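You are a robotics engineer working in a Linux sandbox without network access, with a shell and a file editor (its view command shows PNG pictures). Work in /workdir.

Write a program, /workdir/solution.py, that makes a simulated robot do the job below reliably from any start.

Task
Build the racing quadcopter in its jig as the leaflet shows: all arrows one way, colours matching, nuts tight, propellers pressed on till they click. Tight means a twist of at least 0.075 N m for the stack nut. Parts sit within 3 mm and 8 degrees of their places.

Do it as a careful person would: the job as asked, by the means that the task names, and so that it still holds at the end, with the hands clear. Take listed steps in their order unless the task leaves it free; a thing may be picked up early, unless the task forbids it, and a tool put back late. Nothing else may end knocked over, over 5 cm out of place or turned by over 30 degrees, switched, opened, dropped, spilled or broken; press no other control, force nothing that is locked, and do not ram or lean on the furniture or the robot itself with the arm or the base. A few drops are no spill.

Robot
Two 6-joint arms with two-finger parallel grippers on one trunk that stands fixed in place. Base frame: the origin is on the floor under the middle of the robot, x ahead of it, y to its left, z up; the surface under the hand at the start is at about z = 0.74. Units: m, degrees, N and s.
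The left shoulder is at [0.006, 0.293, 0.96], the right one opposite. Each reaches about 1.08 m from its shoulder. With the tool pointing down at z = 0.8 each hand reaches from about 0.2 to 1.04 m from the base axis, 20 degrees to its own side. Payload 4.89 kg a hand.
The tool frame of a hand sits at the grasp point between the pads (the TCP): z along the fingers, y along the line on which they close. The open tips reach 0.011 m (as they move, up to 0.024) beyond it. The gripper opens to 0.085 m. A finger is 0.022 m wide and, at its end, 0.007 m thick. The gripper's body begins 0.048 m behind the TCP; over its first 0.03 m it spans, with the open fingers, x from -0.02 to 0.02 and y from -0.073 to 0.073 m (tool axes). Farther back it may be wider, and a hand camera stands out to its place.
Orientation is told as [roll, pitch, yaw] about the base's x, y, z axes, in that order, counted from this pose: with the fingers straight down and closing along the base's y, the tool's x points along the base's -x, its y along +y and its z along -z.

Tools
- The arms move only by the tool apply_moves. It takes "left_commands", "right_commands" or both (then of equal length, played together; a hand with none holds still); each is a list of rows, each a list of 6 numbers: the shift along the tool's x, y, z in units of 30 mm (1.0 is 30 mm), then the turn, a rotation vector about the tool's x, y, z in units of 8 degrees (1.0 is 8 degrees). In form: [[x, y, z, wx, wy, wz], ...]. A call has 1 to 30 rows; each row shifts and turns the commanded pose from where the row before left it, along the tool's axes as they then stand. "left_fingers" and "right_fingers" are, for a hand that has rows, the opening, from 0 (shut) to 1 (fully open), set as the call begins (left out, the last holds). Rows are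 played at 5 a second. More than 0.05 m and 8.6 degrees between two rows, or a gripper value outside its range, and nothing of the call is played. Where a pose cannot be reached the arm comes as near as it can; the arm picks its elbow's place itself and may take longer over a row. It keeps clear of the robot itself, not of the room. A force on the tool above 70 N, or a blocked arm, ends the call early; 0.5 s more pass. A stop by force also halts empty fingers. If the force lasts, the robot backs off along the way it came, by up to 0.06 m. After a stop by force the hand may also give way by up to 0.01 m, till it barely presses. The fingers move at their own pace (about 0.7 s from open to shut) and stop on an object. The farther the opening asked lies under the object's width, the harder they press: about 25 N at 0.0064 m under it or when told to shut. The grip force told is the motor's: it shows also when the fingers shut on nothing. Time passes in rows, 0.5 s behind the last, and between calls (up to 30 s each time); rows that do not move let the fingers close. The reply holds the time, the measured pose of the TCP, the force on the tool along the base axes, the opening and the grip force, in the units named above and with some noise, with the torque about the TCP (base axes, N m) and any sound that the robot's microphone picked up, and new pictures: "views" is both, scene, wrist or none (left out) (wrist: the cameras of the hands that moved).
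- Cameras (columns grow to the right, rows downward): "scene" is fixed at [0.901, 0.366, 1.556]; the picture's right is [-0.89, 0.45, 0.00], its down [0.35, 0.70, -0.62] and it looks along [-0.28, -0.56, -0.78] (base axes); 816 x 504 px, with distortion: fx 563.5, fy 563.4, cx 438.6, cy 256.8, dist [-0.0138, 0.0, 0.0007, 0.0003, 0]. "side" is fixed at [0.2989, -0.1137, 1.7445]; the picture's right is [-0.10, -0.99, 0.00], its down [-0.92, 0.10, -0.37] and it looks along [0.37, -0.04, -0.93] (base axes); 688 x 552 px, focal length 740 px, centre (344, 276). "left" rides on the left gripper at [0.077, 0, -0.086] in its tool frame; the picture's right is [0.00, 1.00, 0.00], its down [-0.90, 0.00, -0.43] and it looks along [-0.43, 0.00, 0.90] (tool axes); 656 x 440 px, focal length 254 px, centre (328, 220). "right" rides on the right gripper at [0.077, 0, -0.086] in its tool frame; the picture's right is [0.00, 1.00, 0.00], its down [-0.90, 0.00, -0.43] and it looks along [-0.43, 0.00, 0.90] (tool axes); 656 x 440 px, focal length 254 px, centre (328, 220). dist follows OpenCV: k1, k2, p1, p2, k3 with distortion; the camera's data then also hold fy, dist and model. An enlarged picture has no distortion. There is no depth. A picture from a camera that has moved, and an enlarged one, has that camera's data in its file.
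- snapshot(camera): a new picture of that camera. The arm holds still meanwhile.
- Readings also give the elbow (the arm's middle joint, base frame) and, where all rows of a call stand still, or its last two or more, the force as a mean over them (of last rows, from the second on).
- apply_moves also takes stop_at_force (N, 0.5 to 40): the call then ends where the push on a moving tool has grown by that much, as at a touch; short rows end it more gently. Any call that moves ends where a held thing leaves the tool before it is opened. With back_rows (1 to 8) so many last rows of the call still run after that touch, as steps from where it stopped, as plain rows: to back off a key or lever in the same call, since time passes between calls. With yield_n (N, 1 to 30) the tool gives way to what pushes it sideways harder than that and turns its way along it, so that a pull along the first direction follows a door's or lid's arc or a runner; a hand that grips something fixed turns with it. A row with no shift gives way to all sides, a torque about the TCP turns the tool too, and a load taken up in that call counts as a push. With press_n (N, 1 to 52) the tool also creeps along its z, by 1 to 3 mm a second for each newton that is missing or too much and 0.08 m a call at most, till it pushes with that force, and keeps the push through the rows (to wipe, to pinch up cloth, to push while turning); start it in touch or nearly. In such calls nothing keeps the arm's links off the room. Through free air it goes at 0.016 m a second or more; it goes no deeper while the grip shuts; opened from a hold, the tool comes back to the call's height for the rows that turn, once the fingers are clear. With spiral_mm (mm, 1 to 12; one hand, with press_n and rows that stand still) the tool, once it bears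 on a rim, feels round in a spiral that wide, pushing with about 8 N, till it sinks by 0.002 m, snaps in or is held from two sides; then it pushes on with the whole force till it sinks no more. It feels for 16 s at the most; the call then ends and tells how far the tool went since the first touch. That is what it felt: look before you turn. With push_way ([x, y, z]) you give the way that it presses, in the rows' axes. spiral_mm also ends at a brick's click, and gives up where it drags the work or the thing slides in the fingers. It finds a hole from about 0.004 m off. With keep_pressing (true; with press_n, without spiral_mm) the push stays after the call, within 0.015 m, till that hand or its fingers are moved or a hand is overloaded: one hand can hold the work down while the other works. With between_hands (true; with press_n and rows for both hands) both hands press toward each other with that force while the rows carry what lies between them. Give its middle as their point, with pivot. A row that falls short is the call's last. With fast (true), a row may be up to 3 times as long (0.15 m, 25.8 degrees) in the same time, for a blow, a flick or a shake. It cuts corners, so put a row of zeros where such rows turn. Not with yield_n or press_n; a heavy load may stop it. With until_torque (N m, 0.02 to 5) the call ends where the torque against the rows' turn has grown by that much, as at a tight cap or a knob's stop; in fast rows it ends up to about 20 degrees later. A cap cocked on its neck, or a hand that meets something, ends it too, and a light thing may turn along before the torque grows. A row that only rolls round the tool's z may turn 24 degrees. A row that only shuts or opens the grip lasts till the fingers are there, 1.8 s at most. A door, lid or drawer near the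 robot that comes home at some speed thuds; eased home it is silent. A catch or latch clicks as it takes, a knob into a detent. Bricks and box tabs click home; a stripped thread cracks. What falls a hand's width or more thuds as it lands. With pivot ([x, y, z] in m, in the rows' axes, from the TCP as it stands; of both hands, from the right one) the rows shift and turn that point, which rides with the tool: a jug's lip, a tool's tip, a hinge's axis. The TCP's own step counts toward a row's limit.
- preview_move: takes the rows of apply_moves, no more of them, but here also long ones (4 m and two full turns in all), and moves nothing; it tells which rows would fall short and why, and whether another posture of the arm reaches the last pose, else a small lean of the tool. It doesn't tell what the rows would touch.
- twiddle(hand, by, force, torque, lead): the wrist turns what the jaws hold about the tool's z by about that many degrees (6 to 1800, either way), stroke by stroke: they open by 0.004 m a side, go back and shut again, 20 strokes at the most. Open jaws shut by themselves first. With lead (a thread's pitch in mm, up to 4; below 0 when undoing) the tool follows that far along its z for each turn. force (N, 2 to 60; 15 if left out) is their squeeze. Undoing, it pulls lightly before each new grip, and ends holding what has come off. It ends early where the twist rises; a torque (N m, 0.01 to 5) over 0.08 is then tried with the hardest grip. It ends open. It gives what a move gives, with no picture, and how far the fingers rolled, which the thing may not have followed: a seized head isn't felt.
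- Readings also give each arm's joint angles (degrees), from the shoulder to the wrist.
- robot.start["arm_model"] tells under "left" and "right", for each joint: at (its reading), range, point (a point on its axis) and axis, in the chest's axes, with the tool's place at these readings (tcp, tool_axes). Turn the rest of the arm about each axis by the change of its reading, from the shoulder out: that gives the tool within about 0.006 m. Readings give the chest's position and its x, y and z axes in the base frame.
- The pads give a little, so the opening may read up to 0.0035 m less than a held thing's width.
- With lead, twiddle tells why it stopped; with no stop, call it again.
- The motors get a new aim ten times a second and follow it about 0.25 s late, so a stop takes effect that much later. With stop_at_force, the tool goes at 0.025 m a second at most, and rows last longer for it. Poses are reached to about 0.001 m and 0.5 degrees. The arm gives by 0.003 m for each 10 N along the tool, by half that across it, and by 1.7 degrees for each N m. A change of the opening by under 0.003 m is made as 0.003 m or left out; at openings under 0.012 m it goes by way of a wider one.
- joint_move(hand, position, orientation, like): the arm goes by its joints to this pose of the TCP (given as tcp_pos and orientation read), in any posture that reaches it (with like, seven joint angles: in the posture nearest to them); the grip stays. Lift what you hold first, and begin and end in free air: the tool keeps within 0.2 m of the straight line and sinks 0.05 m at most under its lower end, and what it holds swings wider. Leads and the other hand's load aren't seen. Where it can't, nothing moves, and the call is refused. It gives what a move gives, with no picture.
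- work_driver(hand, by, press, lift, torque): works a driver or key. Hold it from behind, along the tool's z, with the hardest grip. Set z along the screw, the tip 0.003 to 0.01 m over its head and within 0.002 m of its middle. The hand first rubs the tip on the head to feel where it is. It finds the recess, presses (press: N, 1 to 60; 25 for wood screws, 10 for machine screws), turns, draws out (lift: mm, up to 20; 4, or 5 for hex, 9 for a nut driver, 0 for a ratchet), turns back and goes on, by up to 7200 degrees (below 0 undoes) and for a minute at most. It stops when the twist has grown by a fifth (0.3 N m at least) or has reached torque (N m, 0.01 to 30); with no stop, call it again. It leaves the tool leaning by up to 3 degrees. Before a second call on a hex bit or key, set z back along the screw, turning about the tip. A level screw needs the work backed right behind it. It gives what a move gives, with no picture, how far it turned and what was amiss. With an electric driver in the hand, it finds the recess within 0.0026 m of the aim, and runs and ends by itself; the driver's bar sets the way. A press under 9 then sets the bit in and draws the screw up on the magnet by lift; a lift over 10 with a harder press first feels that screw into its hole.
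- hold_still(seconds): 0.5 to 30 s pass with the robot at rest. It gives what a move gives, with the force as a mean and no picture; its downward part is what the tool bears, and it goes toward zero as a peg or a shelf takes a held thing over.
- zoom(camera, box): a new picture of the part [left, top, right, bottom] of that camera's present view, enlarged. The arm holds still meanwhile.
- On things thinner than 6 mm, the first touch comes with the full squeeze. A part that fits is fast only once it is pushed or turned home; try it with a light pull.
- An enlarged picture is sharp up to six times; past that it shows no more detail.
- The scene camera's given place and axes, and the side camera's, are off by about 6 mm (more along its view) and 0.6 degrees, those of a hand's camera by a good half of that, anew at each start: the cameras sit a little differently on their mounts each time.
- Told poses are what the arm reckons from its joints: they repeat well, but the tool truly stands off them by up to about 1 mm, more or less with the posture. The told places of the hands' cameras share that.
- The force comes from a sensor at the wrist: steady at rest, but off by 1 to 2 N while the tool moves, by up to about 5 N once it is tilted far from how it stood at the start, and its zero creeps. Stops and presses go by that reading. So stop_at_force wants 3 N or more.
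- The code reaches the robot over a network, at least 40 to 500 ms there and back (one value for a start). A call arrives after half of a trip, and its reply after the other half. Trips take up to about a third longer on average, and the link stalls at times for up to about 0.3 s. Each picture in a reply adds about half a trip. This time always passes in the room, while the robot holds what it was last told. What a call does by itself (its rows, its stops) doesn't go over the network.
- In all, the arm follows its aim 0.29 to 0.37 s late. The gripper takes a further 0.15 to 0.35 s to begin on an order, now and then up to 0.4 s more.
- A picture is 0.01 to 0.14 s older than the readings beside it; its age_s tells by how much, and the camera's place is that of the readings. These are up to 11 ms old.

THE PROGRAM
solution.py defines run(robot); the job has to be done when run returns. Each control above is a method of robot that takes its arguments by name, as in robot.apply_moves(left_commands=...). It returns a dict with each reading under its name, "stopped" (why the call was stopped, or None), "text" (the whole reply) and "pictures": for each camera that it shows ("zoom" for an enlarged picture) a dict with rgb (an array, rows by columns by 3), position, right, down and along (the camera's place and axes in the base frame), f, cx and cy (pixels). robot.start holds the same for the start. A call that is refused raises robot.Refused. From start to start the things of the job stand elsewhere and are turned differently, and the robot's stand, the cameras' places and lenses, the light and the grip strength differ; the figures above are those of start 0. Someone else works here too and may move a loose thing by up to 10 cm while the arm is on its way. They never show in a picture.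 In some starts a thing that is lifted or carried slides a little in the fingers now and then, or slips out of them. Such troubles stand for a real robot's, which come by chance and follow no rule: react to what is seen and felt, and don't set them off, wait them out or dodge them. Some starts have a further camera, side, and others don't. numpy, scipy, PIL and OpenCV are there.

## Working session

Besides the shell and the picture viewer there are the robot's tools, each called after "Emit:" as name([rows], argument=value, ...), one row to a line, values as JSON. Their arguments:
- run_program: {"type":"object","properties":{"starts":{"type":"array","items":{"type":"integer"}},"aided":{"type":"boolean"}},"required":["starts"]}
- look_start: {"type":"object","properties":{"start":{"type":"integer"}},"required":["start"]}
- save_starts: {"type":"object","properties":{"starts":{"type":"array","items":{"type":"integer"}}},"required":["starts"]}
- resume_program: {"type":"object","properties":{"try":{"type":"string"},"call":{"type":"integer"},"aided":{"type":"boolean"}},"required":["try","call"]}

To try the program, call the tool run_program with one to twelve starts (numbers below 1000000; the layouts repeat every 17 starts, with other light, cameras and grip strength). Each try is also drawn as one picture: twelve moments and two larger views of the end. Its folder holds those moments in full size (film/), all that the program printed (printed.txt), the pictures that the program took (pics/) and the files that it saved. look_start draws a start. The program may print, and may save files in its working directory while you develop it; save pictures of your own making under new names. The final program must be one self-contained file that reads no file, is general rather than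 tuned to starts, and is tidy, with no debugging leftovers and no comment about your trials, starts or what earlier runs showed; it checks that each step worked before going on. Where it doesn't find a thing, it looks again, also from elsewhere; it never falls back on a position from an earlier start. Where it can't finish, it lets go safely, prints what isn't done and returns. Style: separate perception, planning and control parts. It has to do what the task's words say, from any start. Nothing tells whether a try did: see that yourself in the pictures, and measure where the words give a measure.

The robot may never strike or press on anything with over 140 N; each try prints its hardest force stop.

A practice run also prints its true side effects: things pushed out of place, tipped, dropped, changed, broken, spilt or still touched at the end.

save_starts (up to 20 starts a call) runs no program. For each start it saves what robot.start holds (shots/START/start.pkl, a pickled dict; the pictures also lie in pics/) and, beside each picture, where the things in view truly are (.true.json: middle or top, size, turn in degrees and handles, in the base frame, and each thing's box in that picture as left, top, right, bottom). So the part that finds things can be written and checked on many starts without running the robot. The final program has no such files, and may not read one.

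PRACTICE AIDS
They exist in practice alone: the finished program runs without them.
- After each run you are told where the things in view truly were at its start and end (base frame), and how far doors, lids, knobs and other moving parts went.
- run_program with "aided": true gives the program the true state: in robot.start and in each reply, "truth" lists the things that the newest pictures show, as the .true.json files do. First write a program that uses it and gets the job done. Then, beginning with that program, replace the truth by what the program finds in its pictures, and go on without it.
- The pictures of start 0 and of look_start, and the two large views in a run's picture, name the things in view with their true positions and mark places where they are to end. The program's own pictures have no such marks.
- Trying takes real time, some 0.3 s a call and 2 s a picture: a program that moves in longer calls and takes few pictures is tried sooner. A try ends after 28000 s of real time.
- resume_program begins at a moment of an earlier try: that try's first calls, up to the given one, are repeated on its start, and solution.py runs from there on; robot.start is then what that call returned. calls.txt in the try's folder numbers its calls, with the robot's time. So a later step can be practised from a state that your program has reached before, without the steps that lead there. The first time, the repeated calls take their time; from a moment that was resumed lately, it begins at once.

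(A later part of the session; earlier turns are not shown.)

```bash
cd /workdir && cat src/00_head.py src/10_geometry.py src/15_robot.py src/20_outline.py src/25_parts.py
```

```text
"""Builds the racing quadcopter in its jig, step by step as the leaflet shows.

The hand cameras are calibrated on the jig and survey the table. The right hand fits every
part; a part that it cannot take as it lies is first moved to a free spot by either hand.
Parts are found by fitting their outlines to the edges in the pictures.
"""
import contextlib
import copy
import itertools
import math
from collections import namedtuple
from functools import cached_property, lru_cache

import cv2
import numpy as np
from scipy.spatial.transform import Rotation
# ======================================================================================
# Geometry: poses are 4 x 4 matrices, lengths are in mm and angles in degrees
# ======================================================================================

def pose(x=0.0, y=0.0, z=0.0, yaw=0.0):
    c, s = math.cos(math.radians(yaw)), math.sin(math.radians(yaw))
    return np.array([[c, -s, 0, x], [s, c, 0, y], [0, 0, 1, z], [0, 0, 0, 1.0]])


def nudge(step):
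    """The pose of a shift (first three numbers) and a rotation vector (last three)."""
    result = np.eye(4)
    result[:3, :3] = cv2.Rodrigues(np.radians(np.asarray(step[3:], float)))[0]
    result[:3, 3] = step[:3]
    return result


def leaning(angle):
    return nudge([0.0, 0.0, 0.0, 0.0, angle, 0.0])


def step_of(frame):
    """The inverse of nudge."""
    turn = Rotation.from_matrix(frame[:3, :3]).as_rotvec(degrees=True)
    return np.concatenate([frame[:3, 3], turn])


def inverse(frame):
    result = np.eye(4)
    result[:3, :3] = frame[:3, :3].T
    result[:3, 3] = -frame[:3, :3].T @ frame[:3, 3]
    return result


def apply(frame, points):
    return np.asarray(points, float) @ frame[:3, :3].T + frame[:3, 3]


def yaw_of(frame):
    return math.degrees(math.atan2(frame[1, 0] - frame[0, 1], frame[0, 0] + frame[1, 1]))


def tilt_of(frame):
    return math.degrees(math.acos(np.clip(frame[2, 2], -1, 1)))


def wrap(angle):
    return (angle + 180.0) % 360.0 - 180.0


def raised(frame, height):
    return pose(z=height) @ frame


def levelled(frame, z):
    return pose(frame[0, 3], frame[1, 3], z, yaw_of(frame))


def apart(a, b):
    """The level distance between two poses."""
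    return float(np.hypot(*(a[:2, 3] - b[:2, 3])))


def unit(vectors):
    return vectors / np.maximum(np.linalg.norm(vectors, axis=-1, keepdims=True), 1e-9)


def spiral(count):
    """Points spread evenly over a level disc of radius one, from its middle outward."""
    turns, radii = 2.4 * np.arange(count), np.sqrt(np.linspace(0.0, 1.0, count))
    return np.stack([radii * np.cos(turns), radii * np.sin(turns), np.zeros(count)], 1)
# ======================================================================================
# The robot's shape
# ======================================================================================

FULL_OPENING = 85.0
MOST_ROWS = 30
ROW_UNITS = np.array([-1 / 30, 1 / 30, -1 / 30, -1 / 8, 1 / 8, -1 / 8])
PICTURE_SIZE = np.array([656, 440])
FOCAL_LENGTH = 253.8
CAMERA = np.array([[0.0, 0.9026, 0.4305, -76.75], [1.0, 0.0, 0.0, 0.0],
                   [0.0, 0.4305, -0.9026, 86.4], [0.0, 0.0, 0.0, 1.0]])


def tip_depth(opening):
    """How far the finger tips reach beyond the grasp point."""
    return math.sqrt(57.15 ** 2 - (opening / 2 - 5.0) ** 2) - 32.4


def box(x0, x1, y0, y1, z0, z1):
    low, high = np.array([x0, y0, z0], float), np.array([x1, y1, z1], float)
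    return (low + high) / 2, np.abs(high - low) / 2


def placed_boxes(frame, boxes):
    return [(frame @ pose(*middle), half) for middle, half in boxes]


def finger_boxes(opening, grow=0.0):
    """Boxes round the fingers and their links, in the hand's axes."""
    inner, tip = opening / 2, -tip_depth(opening)
    boxes = []
    for sign in (1, -1):
        boxes += [box(-11, 11, sign * inner, sign * (inner + 6.6), tip, tip + 38),
                  box(-8, 8, sign * (inner + 6), sign * (inner + 13), tip + 6, tip + 38),
                  box(-14, 14, sign * inner, sign * (inner + 32), tip + 39, tip + 62),
                  box(-20, 20, sign * min(inner, 8), sign * max(inner + 32, 66), tip + 62, 100)]
    return [(middle, half + grow) for middle, half in boxes]


def skin(boxes, gap):
    """Points on the faces of boxes, at most gap apart."""
    points = []
    for middle, half in boxes:
        steps = [np.linspace(-1, 1, math.ceil(2 * size / gap) + 1) for size in half]
        grid = np.stack(np.meshgrid(*steps), -1).reshape(-1, 3)
        points.append(middle + half * grid[np.abs(grid).max(1) == 1])
    return np.concatenate(points)


@lru_cache(maxsize=None)
def hand_skin(opening):
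    """Points all over a hand and its camera, in the hand's axes."""
    fingers = finger_boxes(opening)
    body = [box(-38, 56, -43, 43, 76, 160), box(-104, -38, -17, 17, 78, 140)]
    return np.concatenate([skin(fingers[0::4] + fingers[1::4], 4.5), skin(fingers[2::4], 7.0),
                           skin(fingers[3::4] + body, 17.0)])


class Arm:
    """What an arm can reach, from the robot's own arm model."""

    ROLL_RANGE = 165.0
    OVERHANG = 50.0             # of the forearm, beyond the first wrist joint
    GIRTH = 48.0 * unit(skin([box(-1, 1, -1, 1, -1, 1)], 1.0))

    def __init__(self, model, chest):
        points = 1000.0 * (np.array(model["point"]) + chest)
        across = np.array(model["axis"][1])
        tcp = 1000.0 * (np.array(model["tcp"]) + chest)

        def in_plane(vector):
            return float(np.linalg.norm(vector - (vector @ across) * across))

        self.base = points[0]
        self.offset = float((points[6] - points[0]) @ across)
        self.upper, self.fore = in_plane(points[3] - points[1]), in_plane(points[4] - points[3])
        self.wrist = in_plane(points[6] - points[5]) / math.sqrt(2.0)
        self.tool = self.wrist + float(np.linalg.norm(tcp - points[6]))

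    def heading(self, frame):
        """The way that the arm's plane points while the hand is at frame."""
        x, y, _ = frame[:3, 3] + self.tool * frame[:3, 2] - self.base
        aside = math.asin(np.clip(self.offset / math.hypot(x, y), -1, 1))
        return math.degrees(math.atan2(y, x) - aside)

    def roll(self, frame):
        return wrap(yaw_of(frame) - self.heading(frame))

    def wrist_joints(self, frame):
        """The arm's plane, and in its axes the two joints between the hand and the forearm."""
        plane = pose(*self.base, self.heading(frame))
        hand = inverse(plane) @ frame
        outer = hand[:3, 3] + self.tool * hand[:3, 2]
        return plane, outer, outer - self.wrist * unit(np.cross([0.0, 1.0, 0.0], hand[:3, 2]))

    def spare(self, frame):
        """How much farther the arm could stretch at this pose; below zero it is out of reach."""
        stretch = math.hypot(*self.wrist_joints(frame)[2][::2])
        return min(self.upper + self.fore - 6.0 - stretch, stretch - 135.0)

    def links(self, frame):
        """Points round the wrist and the forearm while the hand is at frame."""
        plane, outer, inner = self.wrist_joints(frame)
        stretch = math.hypot(inner[0], inner[2])
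        bend = (self.upper ** 2 + stretch ** 2 - self.fore ** 2) / (2 * self.upper * stretch)
        rise = math.atan2(inner[2], inner[0]) + math.acos(np.clip(bend, -1, 1))
        elbow = self.upper * np.array([math.cos(rise), 0.0, math.sin(rise)])
        heel = inner * [1, 0, 1]
        joints = [apply(inverse(plane) @ frame, [0, 0, 160.0]), outer, inner + 20.0 * unit(inner - outer),
                  heel + self.OVERHANG * unit(heel - elbow), elbow]
        spine = np.concatenate([np.linspace(a, b, 5) for a, b in zip(joints, joints[1:])])
        return apply(plane, (spine[:, None] + self.GIRTH).reshape(-1, 3))

    def reaches(self, frame, spare=0.0):
        return self.spare(frame) > spare and abs(self.roll(frame)) < self.ROLL_RANGE

    def path(self, start, goal, stride):
        """Poses from start to goal, with the wrist rolling the way that its joint allows."""
        def parts(frame):
            lean = frame @ pose(yaw=-yaw_of(frame))
            return np.append(step_of(lean), self.heading(frame) + self.roll(frame))

        a, b = parts(start), parts(goal)
        turn = np.linalg.norm(b[3:6] - a[3:6]) + abs(b[6] - a[6])
        count = max(1, math.ceil(np.linalg.norm(b[:3] - a[:3]) / stride), math.ceil(turn / 8.0))
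        between = [a + (b - a) * (index + 1) / count for index in range(count)]
        return [nudge(values[:6]) @ pose(yaw=values[6]) for values in between]
# ======================================================================================
# Outlines: the edges of a thing that show in a picture
# ======================================================================================

LIGHTER, EITHER, DARKER = 1, 0, -1      # the inside of an edge, against its outside
NEAR, ALWAYS, FAR = 1, 0, -1            # on which side of the thing an edge shows, seen from above
ABOVE, BELOW = 2, -2                    # edges on a face that is seen from above, or from below
FAINT_EDGE = 0.025

Edges = namedtuple("Edges", "points tangents shade side")


def edges_of(points, tangents, shade, side):
    count = len(points)
    return Edges(np.asarray(points, float), unit(np.asarray(tangents, float)),
                 np.full(count, float(shade)), np.full(count, float(side)))


def joined(pieces):
    return Edges(*(np.concatenate(column) for column in zip(*pieces)))


def line(start, end, shade=EITHER, side=ABOVE, gap=2.0):
    """A straight edge, with the inside on its left."""
    start, end = np.asarray(start, float), np.asarray(end, float)
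    count = max(2, round(np.linalg.norm(end - start) / gap))
    points = start + np.outer((np.arange(count) + 1.0) / (count + 1.0), end - start)
    return edges_of(points, np.tile(end - start, (count, 1)), shade, side)


def polygon(corners, z, shade=EITHER, side=ABOVE, gap=2.0):
    return joined([line((*a, z), (*b, z), shade, side, gap)
                   for a, b in zip(corners, [*corners[1:], corners[0]])])


def rectangle(x0, x1, half_width, z, shade=EITHER, side=ABOVE, gap=2.0, trim=0.0):
    y = half_width
    ends = [((x0 + trim, -y), (x1 - trim, -y)), ((x1, trim - y), (x1, y - trim)),
            ((x1 - trim, y), (x0 + trim, y)), ((x0, y - trim), (x0, trim - y))]
    return joined([line((*a, z), (*b, z), shade, side, gap) for a, b in ends])


def arrow(tail, neck, tip, shaft, head, z, shade, gap=1.5):
    return polygon([(tail, -shaft), (neck, -shaft), (neck, -head), (tip, 0), (neck, head),
                    (neck, shaft), (tail, shaft)], z, shade, gap=gap)


def circle(x, y, z, radius, shade=EITHER, side=ABOVE, count=20):
    turn = (np.arange(count) + 0.5) * 2 * np.pi / count
    c, s, zero = np.cos(turn), np.sin(turn), np.zeros(count)
    return edges_of(np.stack([x + radius * c, y + radius * s, z + zero], 1),
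                    np.stack([-s, c, zero], 1), shade, side)


def moved(edges, frame):
    return edges._replace(points=apply(frame, edges.points),
                          tangents=edges.tangents @ frame[:3, :3].T)


def chain(corners, foot, top, gap=2.0):
    """The edges of an upright wall: its foot where it faces the camera, else its top."""
    return joined([line((*a, z), (*b, z), side=side, gap=gap)
                   for a, b in zip(corners, corners[1:]) for z, side in ((foot, NEAR), (top, FAR))])


def picked(edges, which):
    return Edges(*(column[which] for column in edges))


class Outline:
    """Fixed edges, and upright rods (x, y, radius, foot, top) whose edges move with the view.

    With a shape, the edges that the thing itself hides are left out."""

    def __init__(self, pieces, rods=(), shape=None):
        self.edges, self.rods, self.shape = joined(pieces), list(rods), shape

    def seen(self, view, frame, blinds=()):
        """The edges that the view shows of a thing at frame."""
        eye = apply(inverse(frame), view.frame[:3, 3])
        pieces = [self.edges]
        for x, y, radius, foot, top in self.rods:
            dy, dx = radius * unit(np.array([eye[0] - x, y - eye[1]]))
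            pieces.append(line((x + dx, y + dy, foot), (x + dx, y + dy, top), side=ALWAYS, gap=1.0))
            pieces.append(line((x - dx, y - dy, top), (x - dx, y - dy, foot), side=ALWAYS, gap=1.0))
        edges = joined(pieces)
        to_eye = unit(eye - edges.points)
        facing = (to_eye * np.cross(edges.tangents, [0.0, 0.0, 1.0])).sum(1) * np.sign(to_eye[:, 2])
        keep = np.where(np.abs(edges.side) == ABOVE, to_eye[:, 2] * edges.side > 0.4,
                        (edges.side == ALWAYS) | (facing * edges.side > 0.05))
        if self.shape:
            rays = edges.points + np.geomspace(1.0, 60.0, 14)[:, None, None] * to_eye
            keep &= self.shape(rays).min(0) > -0.3
        return picked(edges, keep & view.shows(apply(frame, edges.points), blinds))
# ======================================================================================
# The kit: each thing's outline, its solids and how it is held, with z = 0 on its underside
# ======================================================================================

CORNERS = [(1, 1), (1, -1), (-1, -1), (-1, 1)]
SCREWS = [(20.0 * a, 20.0 * b) for a, b in CORNERS]
SCREW_TOP = 52.6
JIG_BED = 21.4
MOTOR_AT, MOTOR_TOP, SHAFT_TOP = 110.3, 22.9, 30.3

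# The paints at their fullest: the logarithms of red and of blue against green.
PAINTS = {"red": (1.3, -0.1), "blue": (-0.45, 0.75), "purple": (1.1, 1.55), "orange": (0.85, -1.05),
          "green": (-0.76, -0.48), "pale green": (-0.3, -0.22), "grey": (0.07, -0.12)}

# An upright prism: a box of half sizes a and b round (x, y), grown by radius.
Solid = namedtuple("Solid", "x y a b radius foot top")
# The pads close across width at x, their tips at that height, with the hand at one of the turns.
Grip = namedtuple("Grip", "x width height turns")
ANY_TURN, SQUARE_TURNS = tuple(range(-180, 180, 15)), (0, 90, 180, -90)
ALONG_EDGE = (0.0, -15.0, 15.0)
# A way to pinch a part that lies anyhow: the pads close along the y of frame, across width.
Hold = namedtuple("Hold", "frame width")


class Kind:
    """A kind of thing. It looks the same again after a turn by symmetry (0 for any turn).

    Its solids enclose it. Its body, where given, is its exact shape in solids, and blades tells
    how far points lie outside the rest of it."""

    def __init__(self, name, colour, outline, solids, symmetry, grip=None, holds=(), underside=(),
                 body=None, blades=None):
        self.name, self.colour, self.outline, self.solids = name, colour, outline, solids
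        self.symmetry, self.grip, self.holds = symmetry, grip, holds
        self.underside, self.body, self.blades = underside, body or solids, blades

    def shape(self, points):
        """How far points lie outside it; below zero they are inside."""
        distance = outside(self.body, points)
        return np.minimum(distance, self.blades(points)) if self.blades else distance

    @cached_property
    def centre(self):
        core = core_of(self)[0]
        return np.array([core.x, 0.0, (core.foot + core.top) / 2])

    @cached_property
    def reach(self):
        """How far it reaches from its centre."""
        return float(np.linalg.norm(self.surface[0] - self.centre, axis=1).max())

    @cached_property
    def all_round(self):
        """Its outline as seen from any side."""
        marks = picked(self.outline.edges, np.abs(self.outline.edges.side) != NEAR)
        rims = joined([chain(rim_of(solid), solid.foot, solid.top) for solid in self.body])
        rims = picked(rims, self.shape(rims.points + 0.5 * np.cross(rims.tangents, [0, 0, 1.0])) > 0.2)
        rods = [(s.x, s.y, s.radius, s.foot, s.top) for s in self.body if not s.a]
        return Outline([marks, rims, *self.underside], rods, self.shape)

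    @cached_property
    def surface(self):
        """Points all over it in no order, their outward normals, and its whole area."""
        corners, gap = extent_of(self, np.eye(4)), 0.7
        axes = [np.arange(low - 1.0, high + 1.0, gap) for low, high in zip(corners.min(0), corners.max(0))]
        points = np.stack(np.meshgrid(*axes), -1).reshape(-1, 3)
        points = points[np.abs(self.shape(points)) < gap / 2]
        normals = unit(np.stack([self.shape(points + way) - self.shape(points - way)
                                 for way in 0.1 * np.eye(3)], 1))
        points -= normals * self.shape(points)[:, None]
        outer = np.flatnonzero(self.shape(points + 0.5 * normals) > 0.2)
        chosen = np.random.default_rng(0).permutation(outer)[:1600]
        return points[chosen], normals[chosen], len(outer) * gap ** 2


def beside(solid, points):
    """How far points, given in the thing's axes, lie to the side of one of its solids."""
    x, y = np.abs(points[..., 0] - solid.x) - solid.a, np.abs(points[..., 1] - solid.y) - solid.b
    return np.hypot(np.maximum(x, 0), np.maximum(y, 0)) + np.minimum(np.maximum(x, y), 0) - solid.radius


def outside(solids, points):
    """How far points lie outside the solids; below zero they are inside."""
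    z = points[..., 2]
    return np.min([np.maximum(beside(solid, points), np.maximum(solid.foot - z, z - solid.top))
                   for solid in solids], axis=0)


def rim_of(solid):
    """The corners of a solid's rim, once round and back to the first."""
    count = max(1, round(solid.radius / 2))
    corners = [(solid.x + a * solid.a + solid.radius * math.cos(turn),
                solid.y + b * solid.b + solid.radius * math.sin(turn))
               for quarter, (a, b) in enumerate([(1, 1), (-1, 1), (-1, -1), (1, -1)])
               for turn in np.pi / 2 * (quarter + np.linspace(0.0, 1.0, count + 2))]
    return [corner for corner, last in zip([*corners, corners[0]], [corners[-2], *corners])
            if math.dist(corner, last) > 0.01]


def bores(places, radius, shade=EITHER, count=20):
    """The mouths of holes in an underside."""
    return [moved(circle(0, 0, 0, radius, shade, BELOW, count), pose(x, y) @ leaning(180))
            for x, y in places]


def pinches(x, z, width, turns, offsets=(0.0,)):
    return [Hold(pose(x, 0.0, z, turn) @ pose(x=offset), width) for turn in turns for offset in offsets]


def end_pinches(height):
    """Holds by the two flat ends of a drum."""
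    return [Hold(nudge([0.0, 0.0, height / 2, roll, 0.0, 0.0]), height) for roll in (90.0, -90.0)]


def block(x0, x1, half_width, foot, top):
    return Solid((x0 + x1) / 2, 0.0, (x1 - x0) / 2, half_width, 0.0, foot, top)


def drum(x, y, radius, foot, top):
    return Solid(x, y, 0.0, 0.0, radius, foot, top)


def board(foot, top):
    return Solid(0.0, 0.0, 23.0, 23.0, 4.0, foot, top)


def patch(x, y, a, b, z, shade, gap=2.0):
    return moved(rectangle(-a, a, b, z, shade, gap=gap), pose(x, y))


def board_rim(foot, top):
    return joined([moved(chain([(27, -23), (27, 23)], foot, top), pose(yaw=turn))
                   for turn in (0, 90, 180, 270)])


def jig_kind():
    pieces = [arrow(61.1, 80.9, 97.5, 4.9, 13.3, 9.0, LIGHTER)]
    for turn in (0, 180):
        pieces += [moved(line((*a, JIG_BED), (*b, JIG_BED), LIGHTER), pose(yaw=turn))
                   for a, b in (((11, -31.1), (56.2, -31.1)), ((56.2, -31.1), (56.2, -11)),
                                ((56.2, 11), (56.2, 31.1)), ((56.2, 31.1), (11, 31.1)))]
    solids = [block(-99.5, 99.5, 99.5, 0, 9), block(-56.2, 56.2, 31.1, 9, JIG_BED)]
    for a, b in CORNERS:
        pieces += [circle(78.1 * a, 78.1 * b, 24.1, 11.8, side=FAR, count=30),
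                   circle(78.1 * a, 78.1 * b, 9.0, 11.8, side=NEAR, count=30)]
        solids.append(drum(78.1 * a, 78.1 * b, 12, 9, 24.1))
    solids += [Solid(54.3 * sign, 0, 1.8, 8.5, 0, JIG_BED, 27) for sign in (1, -1)]
    solids += [Solid(0, 29.3 * sign, 8.5, 1.8, 0, JIG_BED, 27) for sign in (1, -1)]
    return Kind("jig", "pale green", Outline(pieces), solids, 360)


def bottom_plate_kind():
    rim = [[(-25, -27), (25, -27)], [(27, -25), (27, -15)], [(28, -13.8), (40, -12.8)]]
    pieces = [moved(chain(corners, 0.0, 2.6), pose(yaw=turn)) for corners in rim for turn in (0, 180)]
    pieces += [moved(chain([(27, 15), (27, 25)], 0.0, 2.6), pose(yaw=turn)) for turn in (0, 180)]
    pieces += [chain([(-28, 13.8), (-51, 12)], 0.0, 2.6), chain([(-52, 11), (-52, -11)], 0.0, 2.6),
               arrow(32.0, 39.8, 46.5, 2.0, 5.4, 25.2, LIGHTER, gap=1.0),
               rectangle(30.2, 47.4, 10.2, 25.0, side=FAR, trim=2.0),
               rectangle(-47.9, -32.9, 7.8, 11.1, side=FAR, trim=2.0)]
    pieces += [circle(x, y, SCREW_TOP, 1.45, side=FAR, count=12) for x, y in SCREWS]
    rods = [(x, y, 2.2, 8.0, 50.0) for x, y in SCREWS]
    solids = [block(-27, 27, 27, 0, 2.6), block(-52, 52, 13, 0, 2.6), block(29.5, 48, 10.6, 2.6, 25.2),
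              block(48, 55, 6.5, 8, 21), block(-48, -32.5, 8, 2.6, 11.2),
              *(drum(x, y, 2.2, 2.6, SCREW_TOP) for x, y in SCREWS)]
    return Kind("bottom plate", "grey", Outline(pieces, rods), solids, 360,
                Grip(39.0, 21.0, 9.0, (0, 180)),
                pinches(39.0, 16.0, 21.0, (0, 180)) + pinches(0.0, 1.3, 54.0, (0, 180))
                + pinches(0.0, 1.3, 54.0, (90, -90), (-20.0, 20.0)))


def motor_face():
    marks = [moved(patch(9.3, 0, 1.96, 1.96, MOTOR_TOP, EITHER, gap=1.0), pose(MOTOR_AT, 0, 0, turn))
             for turn in range(0, 360, 60)]
    return joined([*marks, circle(MOTOR_AT, 0, MOTOR_TOP, 13.1, side=FAR, count=48)])


def motor_arm_kind(colour):
    foot = circle(MOTOR_AT, 0, 0.0, 14.8, side=NEAR, count=48)
    pieces = [circle(12.7, 0, 4.7, 2.5), circle(28.3, 0, 4.7, 2.5), motor_face(),
              chain([(92, 7.5), (9.3, 7.5), (1.8, 0), (9.3, -7.5), (92, -7.5)], 0.0, 4.7),
              rectangle(41.2, 49.0, 6.3, 8.1, LIGHTER, gap=1.2),
              picked(foot, foot.points[:, 0] > 99)]
    solids = [block(4, 100, 7.5, 0, 4.7), block(41, 49, 6.3, 4.7, 8.1),
              drum(MOTOR_AT, 0, 14.8, 0, MOTOR_TOP), drum(MOTOR_AT, 0, 2, MOTOR_TOP, SHAFT_TOP)]
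    return Kind(f"{colour} motor arm", colour, Outline(pieces), solids, 360,
                Grip(MOTOR_AT, 28.0, 8.5, ANY_TURN),
                pinches(MOTOR_AT, 15.0, 28.0, ANY_TURN) + pinches(70.0, 2.3, 15.0, (0, 180), (-9, 9)),
                bores([(12.7, 0), (28.3, 0)], 2.5))


def speed_controller_kind():
    pieces = [circle(x, y, 8.0, 2.72, DARKER) for x, y in SCREWS]
    pieces += [arrow(-9.0, 5.35, 17.0, 3.4, 9.4, 8.0, DARKER),
               rectangle(-27.1, 27.1, 27.1, 8.0, side=FAR, trim=4.0)]
    pieces += [patch(0, y, 13.05, 0.55, 8.0, DARKER, gap=4.0) for y in (-24.05, -18.05, 18.05, 24.05)]
    return Kind("speed controller", "grey", Outline(pieces), [board(0, 8)], 360,
                Grip(0.0, 54.0, 1.0, SQUARE_TURNS), pinches(0.0, 4.0, 54.0, SQUARE_TURNS, ALONG_EDGE),
                bores(SCREWS, 2.72))


def flight_controller_kind():
    pieces = [circle(x, y, 2.0, 2.77) for x, y in SCREWS]
    pieces += [arrow(-9.7, 0.8, 9.7, 2.64, 7.2, 11.7, LIGHTER, gap=1.0), board_rim(0.0, 2.0)]
    return Kind("flight controller", "green", Outline(pieces),
                [board(0, 2), block(-12, 12, 12, 2, 11.7), block(-28.5, -23, 4.5, 2, 5.2)], 360,
                Grip(0.0, 24.0, 3.6, SQUARE_TURNS),
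                pinches(0.0, 7.0, 24.0, SQUARE_TURNS) + pinches(0.0, 1.0, 54.0, (0, 180), ALONG_EDGE),
                bores(SCREWS, 2.77))


def top_plate_kind():
    pieces = [circle(x, y, 15.1, 2.7, DARKER) for x, y in SCREWS]
    pieces += [arrow(-14.1, 1.4, 14.3, 3.78, 10.3, 15.1, LIGHTER),
               rectangle(-27.05, 27.05, 27.05, 15.1, side=FAR, trim=4.0)]
    return Kind("top plate", "orange", Outline(pieces), [board(0, 15.1)], 360,
                Grip(0.0, 54.0, 2.0, SQUARE_TURNS), pinches(0.0, 12.0, 54.0, SQUARE_TURNS, ALONG_EDGE),
                bores(SCREWS, 2.7) + bores(SCREWS, 5.6),
                [board(12.2, 15.1), *(drum(x, y, 5.8, 0, 12.2) for x, y in SCREWS)])


def sleeve_kind():
    pieces = [circle(0, 0, 12.0, 2.75, DARKER, count=32), circle(0, 0, 11.9, 6.05, side=FAR, count=32),
              circle(0, 0, 0.1, 6.15, side=NEAR, count=24)]
    return Kind("spacer sleeve", "grey", Outline(pieces, [(0, 0, 6.2, 1.0, 11.0)]),
                [drum(0, 0, 6.2, 0, 12)], 0, Grip(0.0, 12.4, 1.8, ANY_TURN),
                pinches(0.0, 6.0, 12.4, ANY_TURN) + end_pinches(12.0), bores([(0, 0)], 2.75, DARKER, 32))


def nut_kind():
    pieces = [circle(0, 0, 13.0, 2.73, DARKER, count=32), circle(0, 0, 13.0, 7.62, side=FAR, count=40),
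              circle(0, 0, 2.8, 7.8, side=NEAR, count=24)]
    return Kind("stack nut", "purple", Outline(pieces, [(0, 0, 7.83, 4.0, 11.0)]),
                [drum(0, 0, 7.9, 0, 13)], 0, Grip(0.0, 15.7, 3.0, ANY_TURN),
                pinches(0.0, 7.5, 15.7, ANY_TURN) + end_pinches(13.0),
                bores([(0, 0)], 2.73, DARKER, 32) + bores([(0, 0)], 5.2), [drum(0, 0, 5.3, 0, 3), drum(0, 0, 7.8, 3, 13)])


def propeller_kind(colour, twist):
    blade = [(10, 3.55, 2.8), (16, 4.95, 3.05), (24, 7.2, 3.55), (32, 7.65, 3.3), (40, 7.2, 2.7),
             (48, 5.85, 1.85), (54, 3.95, 1.15), (57, 1.6, 0.5)]
    rim = [(x, -y, 6.2 - twist * z) for x, y, z in blade] \
        + [(x, y, 6.2 + twist * z) for x, y, z in reversed(blade)]
    pieces = [moved(line(a, b, side=ALWAYS), pose(yaw=turn))
              for a, b in zip(rim, rim[1:]) for turn in (0, 180)]
    pieces.append(circle(0, 0, 12.4, 7.9, count=48))
    solids = [drum(0, 0, 8, 0, 12.4), Solid(0, 0, 50, 0.5, 7, 2.5, 10)]

    def blades(points):
        x, y, z = np.moveaxis(points, -1, 0)
        half, rise = (np.interp(np.abs(x), *np.transpose(blade)[[0, column]]) for column in (1, 2))
        off_blade = np.abs(z - 6.2 - twist * np.sign(x) * y * rise / half) - 0.8
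        return np.max([off_blade, np.abs(y) - half, np.abs(x) - 57.0], axis=0)

    return Kind(f"{colour} propeller", colour, Outline(pieces), solids, 180,
                Grip(0.0, 15.9, 2.5, (0, 180)), pinches(0.0, 6.2, 15.9, (0, 180)) + end_pinches(12.4),
                bores([(0, 0)], 2.7, DARKER, 48) + bores([(0, 0)], 7.9, EITHER, 48), solids[:1], blades)


JIG = jig_kind()
BOTTOM_PLATE = bottom_plate_kind()
MOTOR_ARM = {colour: motor_arm_kind(colour) for colour in ("red", "blue")}
SPEED_CONTROLLER = speed_controller_kind()
SLEEVE = sleeve_kind()
FLIGHT_CONTROLLER = flight_controller_kind()
TOP_PLATE = top_plate_kind()
NUT = nut_kind()
PROPELLER = {"red": propeller_kind("red", 1), "blue": propeller_kind("blue", -1)}
PARTS = [BOTTOM_PLATE, *MOTOR_ARM.values(), SPEED_CONTROLLER, SLEEVE, FLIGHT_CONTROLLER, TOP_PLATE,
         NUT, *PROPELLER.values()]


def blinds_of(kind, frame):
    """The thing's solids as boxes that hide what lies behind them."""
    return [(frame @ pose(s.x, s.y, (s.foot + s.top) / 2),
             np.array([s.a + s.radius, s.b + s.radius, (s.top - s.foot) / 2])) for s in kind.solids]


def extent_of(kind, frame, margin=0.0):
    """The corners of the thing's solids, grown sideways by the margin."""
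    return apply(frame, [(s.x + i * (s.a + s.radius + margin), s.y + j * (s.b + s.radius + margin), z)
                         for s in kind.solids for i, j in CORNERS for z in (s.foot, s.top)])


def core_of(kind):
    """The solid in which the largest circle fits, and that circle's radius."""
    solid = max(kind.solids, key=lambda s: min(s.a, s.b) + s.radius)
    return solid, min(solid.a, solid.b) + solid.radius


class Thing:
    """A thing of some kind at its place; merit tells how well it matched the pictures."""

    def __init__(self, kind, frame, merit=1.0, tint=(0.0, 0.0), fixed=False):
        self.kind, self.frame, self.merit, self.tint, self.fixed = kind, frame, merit, tint, fixed

    @property
    def middle(self):
        return apply(self.frame, self.kind.centre)

    def extent(self, margin=0.0):
        return extent_of(self.kind, self.frame, margin)

    def covers(self, point):
        local = apply(inverse(self.frame), point)
        return any(beside(solid, local) < 3.0 for solid in self.kind.solids)
```

```bash
cd /workdir && cat src/60_hand.py src/70_scout.py src/75_rescue.py
```

```text
# ======================================================================================
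# Control: moving a hand and taking its pictures
# ======================================================================================

class Trouble(Exception):
    """The job cannot go on."""


class Slip(Exception):
    """A part has left the fingers."""


DROOP = 7.0         # how far a part is allowed to turn between the pads on its way

# A part in the fingers, its pose in the hand's axes, and its width between the pads.
Load = namedtuple("Load", "thing frame width")


class Link:
    """The robot and its latest readings."""

    def __init__(self, robot):
        self.robot = robot
        self.readings = dict(robot.start)

    def call(self, name, **arguments):
        try:
            reply = getattr(self.robot, name)(**arguments)
        except self.robot.Refused as refusal:
            raise Trouble(f"{name} was refused: {refusal}") from refusal
        self.readings.update(reply)
        return reply


class Hand:
    """One hand. Its pose has z up along the fingers and its camera on the side of -x."""

    def __init__(self, link, side, room):
        self.link, self.side, self.room = link, side, room
        self.arm = Arm(link.readings["arm_model"][side], link.readings["chest position"])
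        self.aim = self.pose
        self.load = None
        self.correction = np.eye(4)
        self.table_tint = None

    def reading(self, name):
        return self.link.readings[f"{self.side}_{name}"]

    @property
    def pose(self):
        result = pose(*(1000.0 * np.asarray(self.reading("tcp_pos"))))
        result[:3, :3] = Rotation.from_euler("xyz", self.reading("orientation"), True).as_matrix()
        return result

    @property
    def width(self):
        return 1000.0 * self.reading("grip_width")

    def play(self, steps, opening=None, **options):
        """Plays steps, given in the hand's axes, as one call."""
        options[f"{self.side}_commands"] = [(step * ROW_UNITS).tolist() for step in steps]
        if opening is not None:
            options[f"{self.side}_fingers"] = float(np.clip(opening / FULL_OPENING, 0.0, 1.0))
        reply = self.link.call("apply_moves", **options)
        for step in steps:
            self.aim = self.aim @ nudge(step)
        error = step_of(inverse(self.aim) @ self.pose)
        self.aim = self.aim @ nudge(error if reply["stopped"] or np.abs(error).max() > 1.5 else error / 2)
        self.check_load(reply)
        return reply

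    def check_load(self, reply):
        if self.load and (self.width < 0.5 * self.load.width
                          or "left the tool" in (reply["stopped"] or "")):
            thing, frame, width = self.load
            thing.frame, self.load = self.pose @ frame, None
            self.set_fingers(width + RELEASE_GAP)
            self.move(raised(self.aim, 60.0))
            raise Slip(thing)

    def move(self, *goals, opening=None, stride=40.0, **options):
        """Goes through the goals in straight lines. Returns why it was stopped, or None."""
        steps, last = [], self.aim
        for goal in goals:
            for point in self.arm.path(last, goal, stride):
                steps.append(step_of(inverse(last) @ point))
                last = point
        for first in range(0, len(steps), MOST_ROWS):
            reply = self.play(steps[first:first + MOST_ROWS], opening, **options)
            opening = None
            if reply["stopped"]:
                return reply["stopped"]
        return None

    def travel(self, goal, opening=None):
        """Rises, crosses over whatever is in the way, and sinks to the goal."""
        points = hand_skin(round(max(self.width, opening or 0.0)))
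        if self.load:
            held = self.load.thing.kind.surface[0][:700]
            points = np.concatenate([points, *(apply(leaning(angle) @ self.load.frame, held)
                                               for angle in (-DROOP, DROOP))])
        way = route(self.room, self.arm, self.aim, goal, points)
        if way[0][2, 3] > self.aim[2, 3] + 3.0:
            self.move(way[0], stride=20.0)
        stopped = self.move(*way[1:], opening=opening)
        if not stopped and way[-1][2, 3] > goal[2, 3] + 0.5:
            stopped = self.move(goal, stride=20.0)
        if stopped:
            raise Trouble(f"the {self.side} arm was stopped on its way: {stopped}")

    def settle(self, goal, point):
        """Comes down to the goal until a point, given in the hand's axes, is well over its place."""
        for attempt in range(4):
            self.move(*([raised(goal, 4.0)] if attempt else []), goal, stride=10.0)
            if np.hypot(*(apply(self.pose, point) - apply(goal, point))[:2]) < 0.45:
                return

    def lower(self, goal, force):
        """Sinks to the goal unless it meets that much force first. Tells whether it did."""
        return bool(self.move(goal, stride=4.0, stop_at_force=force))

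    def press(self, force):
        """Pushes down with that force and eases off again. Tells whether something clicked."""
        reply = self.play([np.zeros(6)] * 8, press_n=force)
        self.play([np.array([0.0, 0.0, 0.3 * force, 0.0, 0.0, 0.0])])
        self.aim = self.pose
        return "snap" in reply["text"]

    def set_fingers(self, opening):
        self.play([np.zeros(6)] * 4, opening)

    def look(self, points=None):
        """A picture, enlarged as far as still shows all the points."""
        width, height = PICTURE_SIZE
        box = [0.0, 0.0, float(width), float(height)]
        if points is not None:
            seen = apply(inverse(self.pose @ CAMERA @ self.correction), points)
            pixels = FOCAL_LENGTH * seen[:, :2] / np.maximum(seen[:, 2:], 10.0) + PICTURE_SIZE / 2
            low, high = np.clip([pixels.min(0), pixels.max(0)], 0, PICTURE_SIZE)
            half = PICTURE_SIZE / 2 * np.clip(((high - low) / PICTURE_SIZE).max(), 1 / 6, 1)
            middle = np.clip((low + high) / 2, half, PICTURE_SIZE - half)
            box = [float(edge) for edge in (*(middle - half), *(middle + half))]
        if box[2] - box[0] > 0.95 * width:
            picture = self.link.call("snapshot", camera=self.side)["pictures"][self.side]
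        else:
            picture = self.link.call("zoom", camera=self.side, box=box)["pictures"]["zoom"]
        return View(picture, self.pose[:3, 3], self.correction, self.width, self.table_tint)
# ======================================================================================
# Control: getting to know the table
# ======================================================================================

NOMINAL_TABLE = 740.0
TILE_ROWS, TILE_COLUMNS = (400.0, 600.0, 800.0, 1000.0), (-620.0, -300.0, 20.0, 320.0)
TILE_HALF, TILE_HEIGHT = (145.0, 215.0), 420.0
WATCH_OFFSETS = ((50.0, 160.0, 280.0), (-170.0, 0.0, 280.0), (50.0, -160.0, 280.0))


class Scout:
    """Looks over the table with both hands, one at a time, and keeps the room up to date."""

    def __init__(self, link):
        self.room = Room(NOMINAL_TABLE)
        self.right, self.left = (Hand(link, side, self.room) for side in ("right", "left"))
        self.jig = None

    def rest_pose(self, hand):
        return pose(400.0, hand.arm.base[1], self.room.table + 360.0)

    def park(self, hand):
        if np.linalg.norm(hand.aim[:3, 3] - self.rest_pose(hand)[:3, 3]) > 10.0:
            hand.travel(self.rest_pose(hand), FULL_OPENING)

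    def use(self, hand):
        """Makes room for a hand by parking the other."""
        self.park(self.left if hand is self.right else self.right)
        return hand

    def begin(self, kinds):
        for hand in (self.left, self.right):
            hand.move(raised(hand.aim, max(0.0, self.rest_pose(hand)[2, 3] - hand.aim[2, 3])))
        wide = self.map_relief(self.use(self.right), 560.0, -330.0)
        self.find_jig()
        self.feel_height()
        self.calibrate_camera(self.right, wide)
        views = self.tile_views(self.right, 0.0)
        self.calibrate_camera(self.left, self.map_relief(self.use(self.left), 620.0, 200.0))
        self.take_stock(views + self.tile_views(self.left, 0.0), kinds)

    def take_stock(self, views, kinds):
        """Finds the parts that are needed. Whatever else lies on the table is clutter."""
        room = self.room
        room.update(views)
        if any(sum(thing.merit > SURE_MERIT for thing in room.loose(kind)) < kinds.count(kind)
               for kind in kinds):
            room.update(views + self.survey(70.0))
        for kind in PARTS:
            note("STOCK", kind.name, [round(thing.merit, 2) for thing in room.loose(kind)])
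            for thing in room.loose(kind)[kinds.count(kind):]:
                if thing.merit < SURE_MERIT:
                    room.dismiss(thing)
        room.mark_clutter()

    def map_relief(self, hand, x, y):
        """Looks for tall things and walls round a point. Returns the wide pictures that it took."""
        table = self.room.table
        frame = eye_pose((x, y, table + 450.0), (x + 340.0, y, table + 120.0), 0.0)
        views = []
        for aside in (-20.0, 20.0):
            hand.move(frame @ pose(y=aside), opening=FULL_OPENING)
            views.append(hand.look())
        hand.move(eye_pose((x, y, table + TILE_HEIGHT), (x, y, table), 0.0))
        views.append(hand.look())
        hand.table_tint = commonest_tint([hand.look(self.tile(x, y, 250.0, 300.0))])
        for view in views:
            view.table_tint = hand.table_tint
        self.room.set_relief(hand.side, views)
        return views

    def tile(self, x, y, half_x, half_y):
        return [(x + i * half_x, y + j * half_y, self.room.table) for i, j in CORNERS]

    def look_down(self, hand, x, y, half, height):
        hand.travel(viewpoint(self.room, hand.arm, (x, y, self.room.table), (0.0, 0.0, height)),
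                    FULL_OPENING)
        return hand.look(self.tile(x, y, *half))

    def find_jig(self):
        for x, y in ((650, -200), (650, -400), (650, 0), (500, -200), (800, -200), (500, -400), (500, 0)):
            view = self.look_down(self.right, x, y, (220.0, 300.0), 450.0)
            found = search(view, [JIG], self.room.table, bare_table(view))
            self.jig = max(found, key=lambda thing: thing.merit, default=None)
            if self.jig and self.jig.merit > 0.8:
                self.jig.fixed = True
                self.room.things.append(self.jig)
                return
        raise Trouble("the jig was not found")

    def feel_height(self):
        """Touches the jig's bed, which tells how high the table stands in the arm's reckoning."""
        hand, reach = self.right, JIG_BED + tip_depth(0.0)
        touch = pose(*self.jig.frame[:3, 3]) @ pose(z=reach)
        hand.travel(raised(touch, 25.0), 0.0)
        if not hand.lower(raised(touch, -20.0), 4.0):
            raise Trouble("the jig's bed was not felt")
        self.room.table = hand.pose[2, 3] - reach
        self.jig.frame = levelled(self.jig.frame, self.room.table)

    def calibrate_camera(self, hand, wide):
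        """Finds where the hand's camera truly sits, and maps its wide pictures anew with that."""
        middle, heading = raised(self.jig.frame, 15.0)[:3, 3], hand.arm.heading(self.jig.frame)
        views = []
        for yaw, lean in ((-140, 0), (-70, -20), (0, 15), (70, -20), (140, 0)):
            frames = (pose(*middle, heading) @ leaning(-back) @ pose(yaw=yaw) @ leaning(share * lean)
                      @ pose(17.0, 0.0, height)
                      for back in (0, 12, 24, 36) for height in (155.0, 200.0) for share in (1.0, 0.4))
            frame = next((frame for frame in frames if is_open(self.room, hand.arm, frame)), None)
            if frame is not None:
                hand.travel(frame, FULL_OPENING)
                views.append(hand.look(self.jig.extent()))
        correction, jig_frame, share = calibrate(views, self.jig.frame)
        note("CALIB", hand.side, f"{len(views)} {share:.2f} {np.round(step_of(correction), 2).tolist()} {f6(jig_frame)}")
        if len(views) < 3 or share < 0.7:
            raise Trouble(f"the {hand.side} camera could not be calibrated on the jig")
        hand.correction = correction
        for view in wide:
            view.frame = view.hand @ CAMERA @ correction
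        self.room.set_relief(hand.side, wide)
        note("WALLS", hand.side, sorted({(round(math.degrees(math.atan2(a[1], a[0]))), round(o)) for a, o in self.room.walls}))
        if hand is self.right:
            self.jig.frame = jig_frame

    def tile_views(self, hand, shift):
        """Pictures of that half of the table which is on the hand's side."""
        views = []
        for index, y in enumerate(TILE_COLUMNS[:2] if hand is self.right else TILE_COLUMNS[2:]):
            for x in TILE_ROWS[::-1] if index else TILE_ROWS:
                middle = np.array([[x - shift, y - 1.5 * shift]])
                if self.room.wall_gap(middle) > -60.0:
                    views.append(self.look_down(hand, *middle[0], TILE_HALF, TILE_HEIGHT))
        return views

    def survey(self, shift):
        return [view for hand in (self.left, self.right) for view in self.tile_views(self.use(hand), shift)]

    def watch(self, point, half):
        """Three pictures, from three sides, of what lies within half of a point on the table."""
        hand, views = self.use(self.right), []
        middle = np.array([point[0], point[1], self.room.table + 20.0])
        for offset in WATCH_OFFSETS:
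            hand.travel(viewpoint(self.room, hand.arm, middle, offset), FULL_OPENING)
            views.append(hand.look(middle + [(half * a, half * b, 0.0) for a, b in CORNERS]))
        return views

    def look_around(self, point):
        """Pictures of what lies within two hands' breadth or so of a point."""
        hand = self.use(self.right)
        return [self.look_down(hand, point[0] + ahead, point[1], TILE_HALF, 360.0) for ahead in (-70.0, 70.0)]
# ======================================================================================
# Control: bringing a stray part back onto the table, the right way up
# ======================================================================================

JIG_WATCH = 150.0


class Rescuer:
    """Finds a part that has fallen, takes it up as it lies and stands it on the table."""

    def __init__(self, scout):
        self.scout, self.room = scout, scout.room
        self.earlier = None

    def remember(self):
        """Takes the pictures of the jig against which a fallen part will show."""
        self.earlier = self.scout.watch(self.scout.jig.middle, JIG_WATCH)

    def seek_on_jig(self, kind, seats):
        middle = self.scout.jig.middle
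        views = self.scout.watch(middle, JIG_WATCH)
        return locate(self.room, kind, views, self.earlier, middle, JIG_WATCH + 20.0, seats)

    def seek_at(self, kind, point):
        half = min(kind.reach + 60.0, JIG_WATCH)
        return locate(self.room, kind, self.scout.watch(point, half), None, point, half)

    def sightings(self, kind, near, carefully, seats):
        """Looks for a stray ever farther from where it was last. One that was let go carefully,
        and not over the jig, is first looked for right there."""
        from_jig = np.hypot(*(near - self.scout.jig.middle)[:2])
        if carefully and from_jig > JIG_WATCH:
            yield self.seek_at(kind, near)
        if from_jig < 350.0:
            yield self.seek_on_jig(kind, seats)
        tried = []
        for shift, count in ((None, 3), (0.0, 8), (70.0, 8)):
            self.room.map_strange(self.scout.look_around(near) if shift is None else self.scout.survey(shift))
            note("ODD", kind.name, np.round(self.room.odd_places(near)).tolist())
            for place in self.room.odd_places(near)[:count]:
                if sum(np.hypot(*(place - other)) < 30.0 for other in tried) < 2:
                    tried.append(place)
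                    yield self.seek_at(kind, place)
            if shift is not None:
                yield self.seek_on_jig(kind, seats)

    def find(self, kind, near, carefully, seats=()):
        thing = next(filter(None, self.sightings(kind, near, carefully, seats)), None)
        if thing is None:
            raise Trouble(f"a {kind.name} was not found")
        self.room.explain(thing)
        return thing

    def recover(self, kind, near, carefully=False, seats=()):
        """Makes a stray a loose part again. Should it lie on one of the seats, it is returned instead."""
        spurned = []
        for _ in range(10):
            thing = self.find(kind, near, carefully, seats)
            if any(lies_at(thing, seat) for seat in seats):
                return thing
            if lies_at(thing, levelled(thing.frame, self.room.table)):
                self.room.things.append(Thing(kind, levelled(thing.frame, self.room.table)))
                return None
            carefully = self.stand_up(thing, spurned)
            near = thing.middle
        raise Trouble(f"a fallen {kind.name} could not be stood up")

    def stand_up(self, thing, spurned):
        """Tries to move a stray to a free spot, as upright as can be. Tells whether it did not slip."""
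        rooms, hands = (self.room, self.room.without_loose()), (self.scout.right, self.scout.left)
        for room, hand in itertools.product(rooms, hands):
            pinch = plan_pinch(room, hand.arm, thing, spurned)
            setting = plan_setting(self.room, hand.arm, thing, pinch) if pinch else None
            if setting is not None:
                note("RESCUE", thing.kind.name, f"{hand.side} {f6(thing.frame @ pinch.frame)} {f6(setting)} {slant(setting @ inverse(pinch.frame)):.0f}")
                try:
                    if self.take_up(self.scout.use(hand), thing, pinch):
                        self.set_down(hand, setting, pinch.opening)
                    else:
                        spurned.append(thing.frame @ pinch.frame)
                except Slip:
                    return False
                return True
        raise Trouble(f"no way was found to take up a fallen {thing.kind.name}")

    def take_up(self, hand, thing, pinch):
        """Closes the fingers on a stray and lifts it a little. Tells whether they hold it."""
        goal = thing.frame @ pinch.frame
        top = apply(thing.frame, thing.kind.surface[0])[:, 2].max()
        rise = max(top + 6.0 - apply(goal, hand_skin(round(pinch.opening)))[:, 2].min(), 12.0)
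        above = drawn_back(goal, rise / math.hypot(goal[2, 0], goal[2, 2]))
        hand.travel(raised(above, 30.0), pinch.opening)
        hand.move(above, stride=15.0)
        hand.lower(goal, 4.0)
        if np.abs(step_of(inverse(goal) @ hand.pose)).max() < 3.0:
            hand.set_fingers(0.0)
            if -4.5 < hand.width - pinch.width < 3.5:
                hand.load = Load(thing, inverse(hand.pose) @ thing.frame, pinch.width)
                if not hand.lower(raised(hand.aim, 16.0), 10.0):
                    return True
                hand.load = None
                hand.lower(goal, 10.0)
            hand.set_fingers(pinch.opening)
        hand.move(above, raised(above, 30.0), stride=15.0)
        return False

    def set_down(self, hand, setting, opening):
        thing = hand.load.thing
        hand.travel(raised(setting, 12.0 + 0.25 * thing.kind.reach))
        hand.lower(raised(setting, -6.0), 4.0)
        thing.frame, hand.load = hand.pose @ hand.load.frame, None
        hand.set_fingers(opening)
        hand.move(hand.aim @ pose(z=45.0), stride=15.0)
        hand.move(raised(hand.aim, 60.0))

    def put_back(self, hand):
        """Puts the part in the hand down on a free spot."""
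        thing, frame, width = hand.load
        hand.move(raised(hand.aim, 40.0), stride=10.0)
        thing.frame = hand.pose @ frame
        pinch = Pinch(inverse(frame), width, width + GRASP_GAP)
        setting = plan_setting(self.room, hand.arm, thing, pinch)
        if setting is None:
            raise Trouble(f"no free spot was found for a {thing.kind.name}")
        self.set_down(hand, setting, pinch.opening)
```

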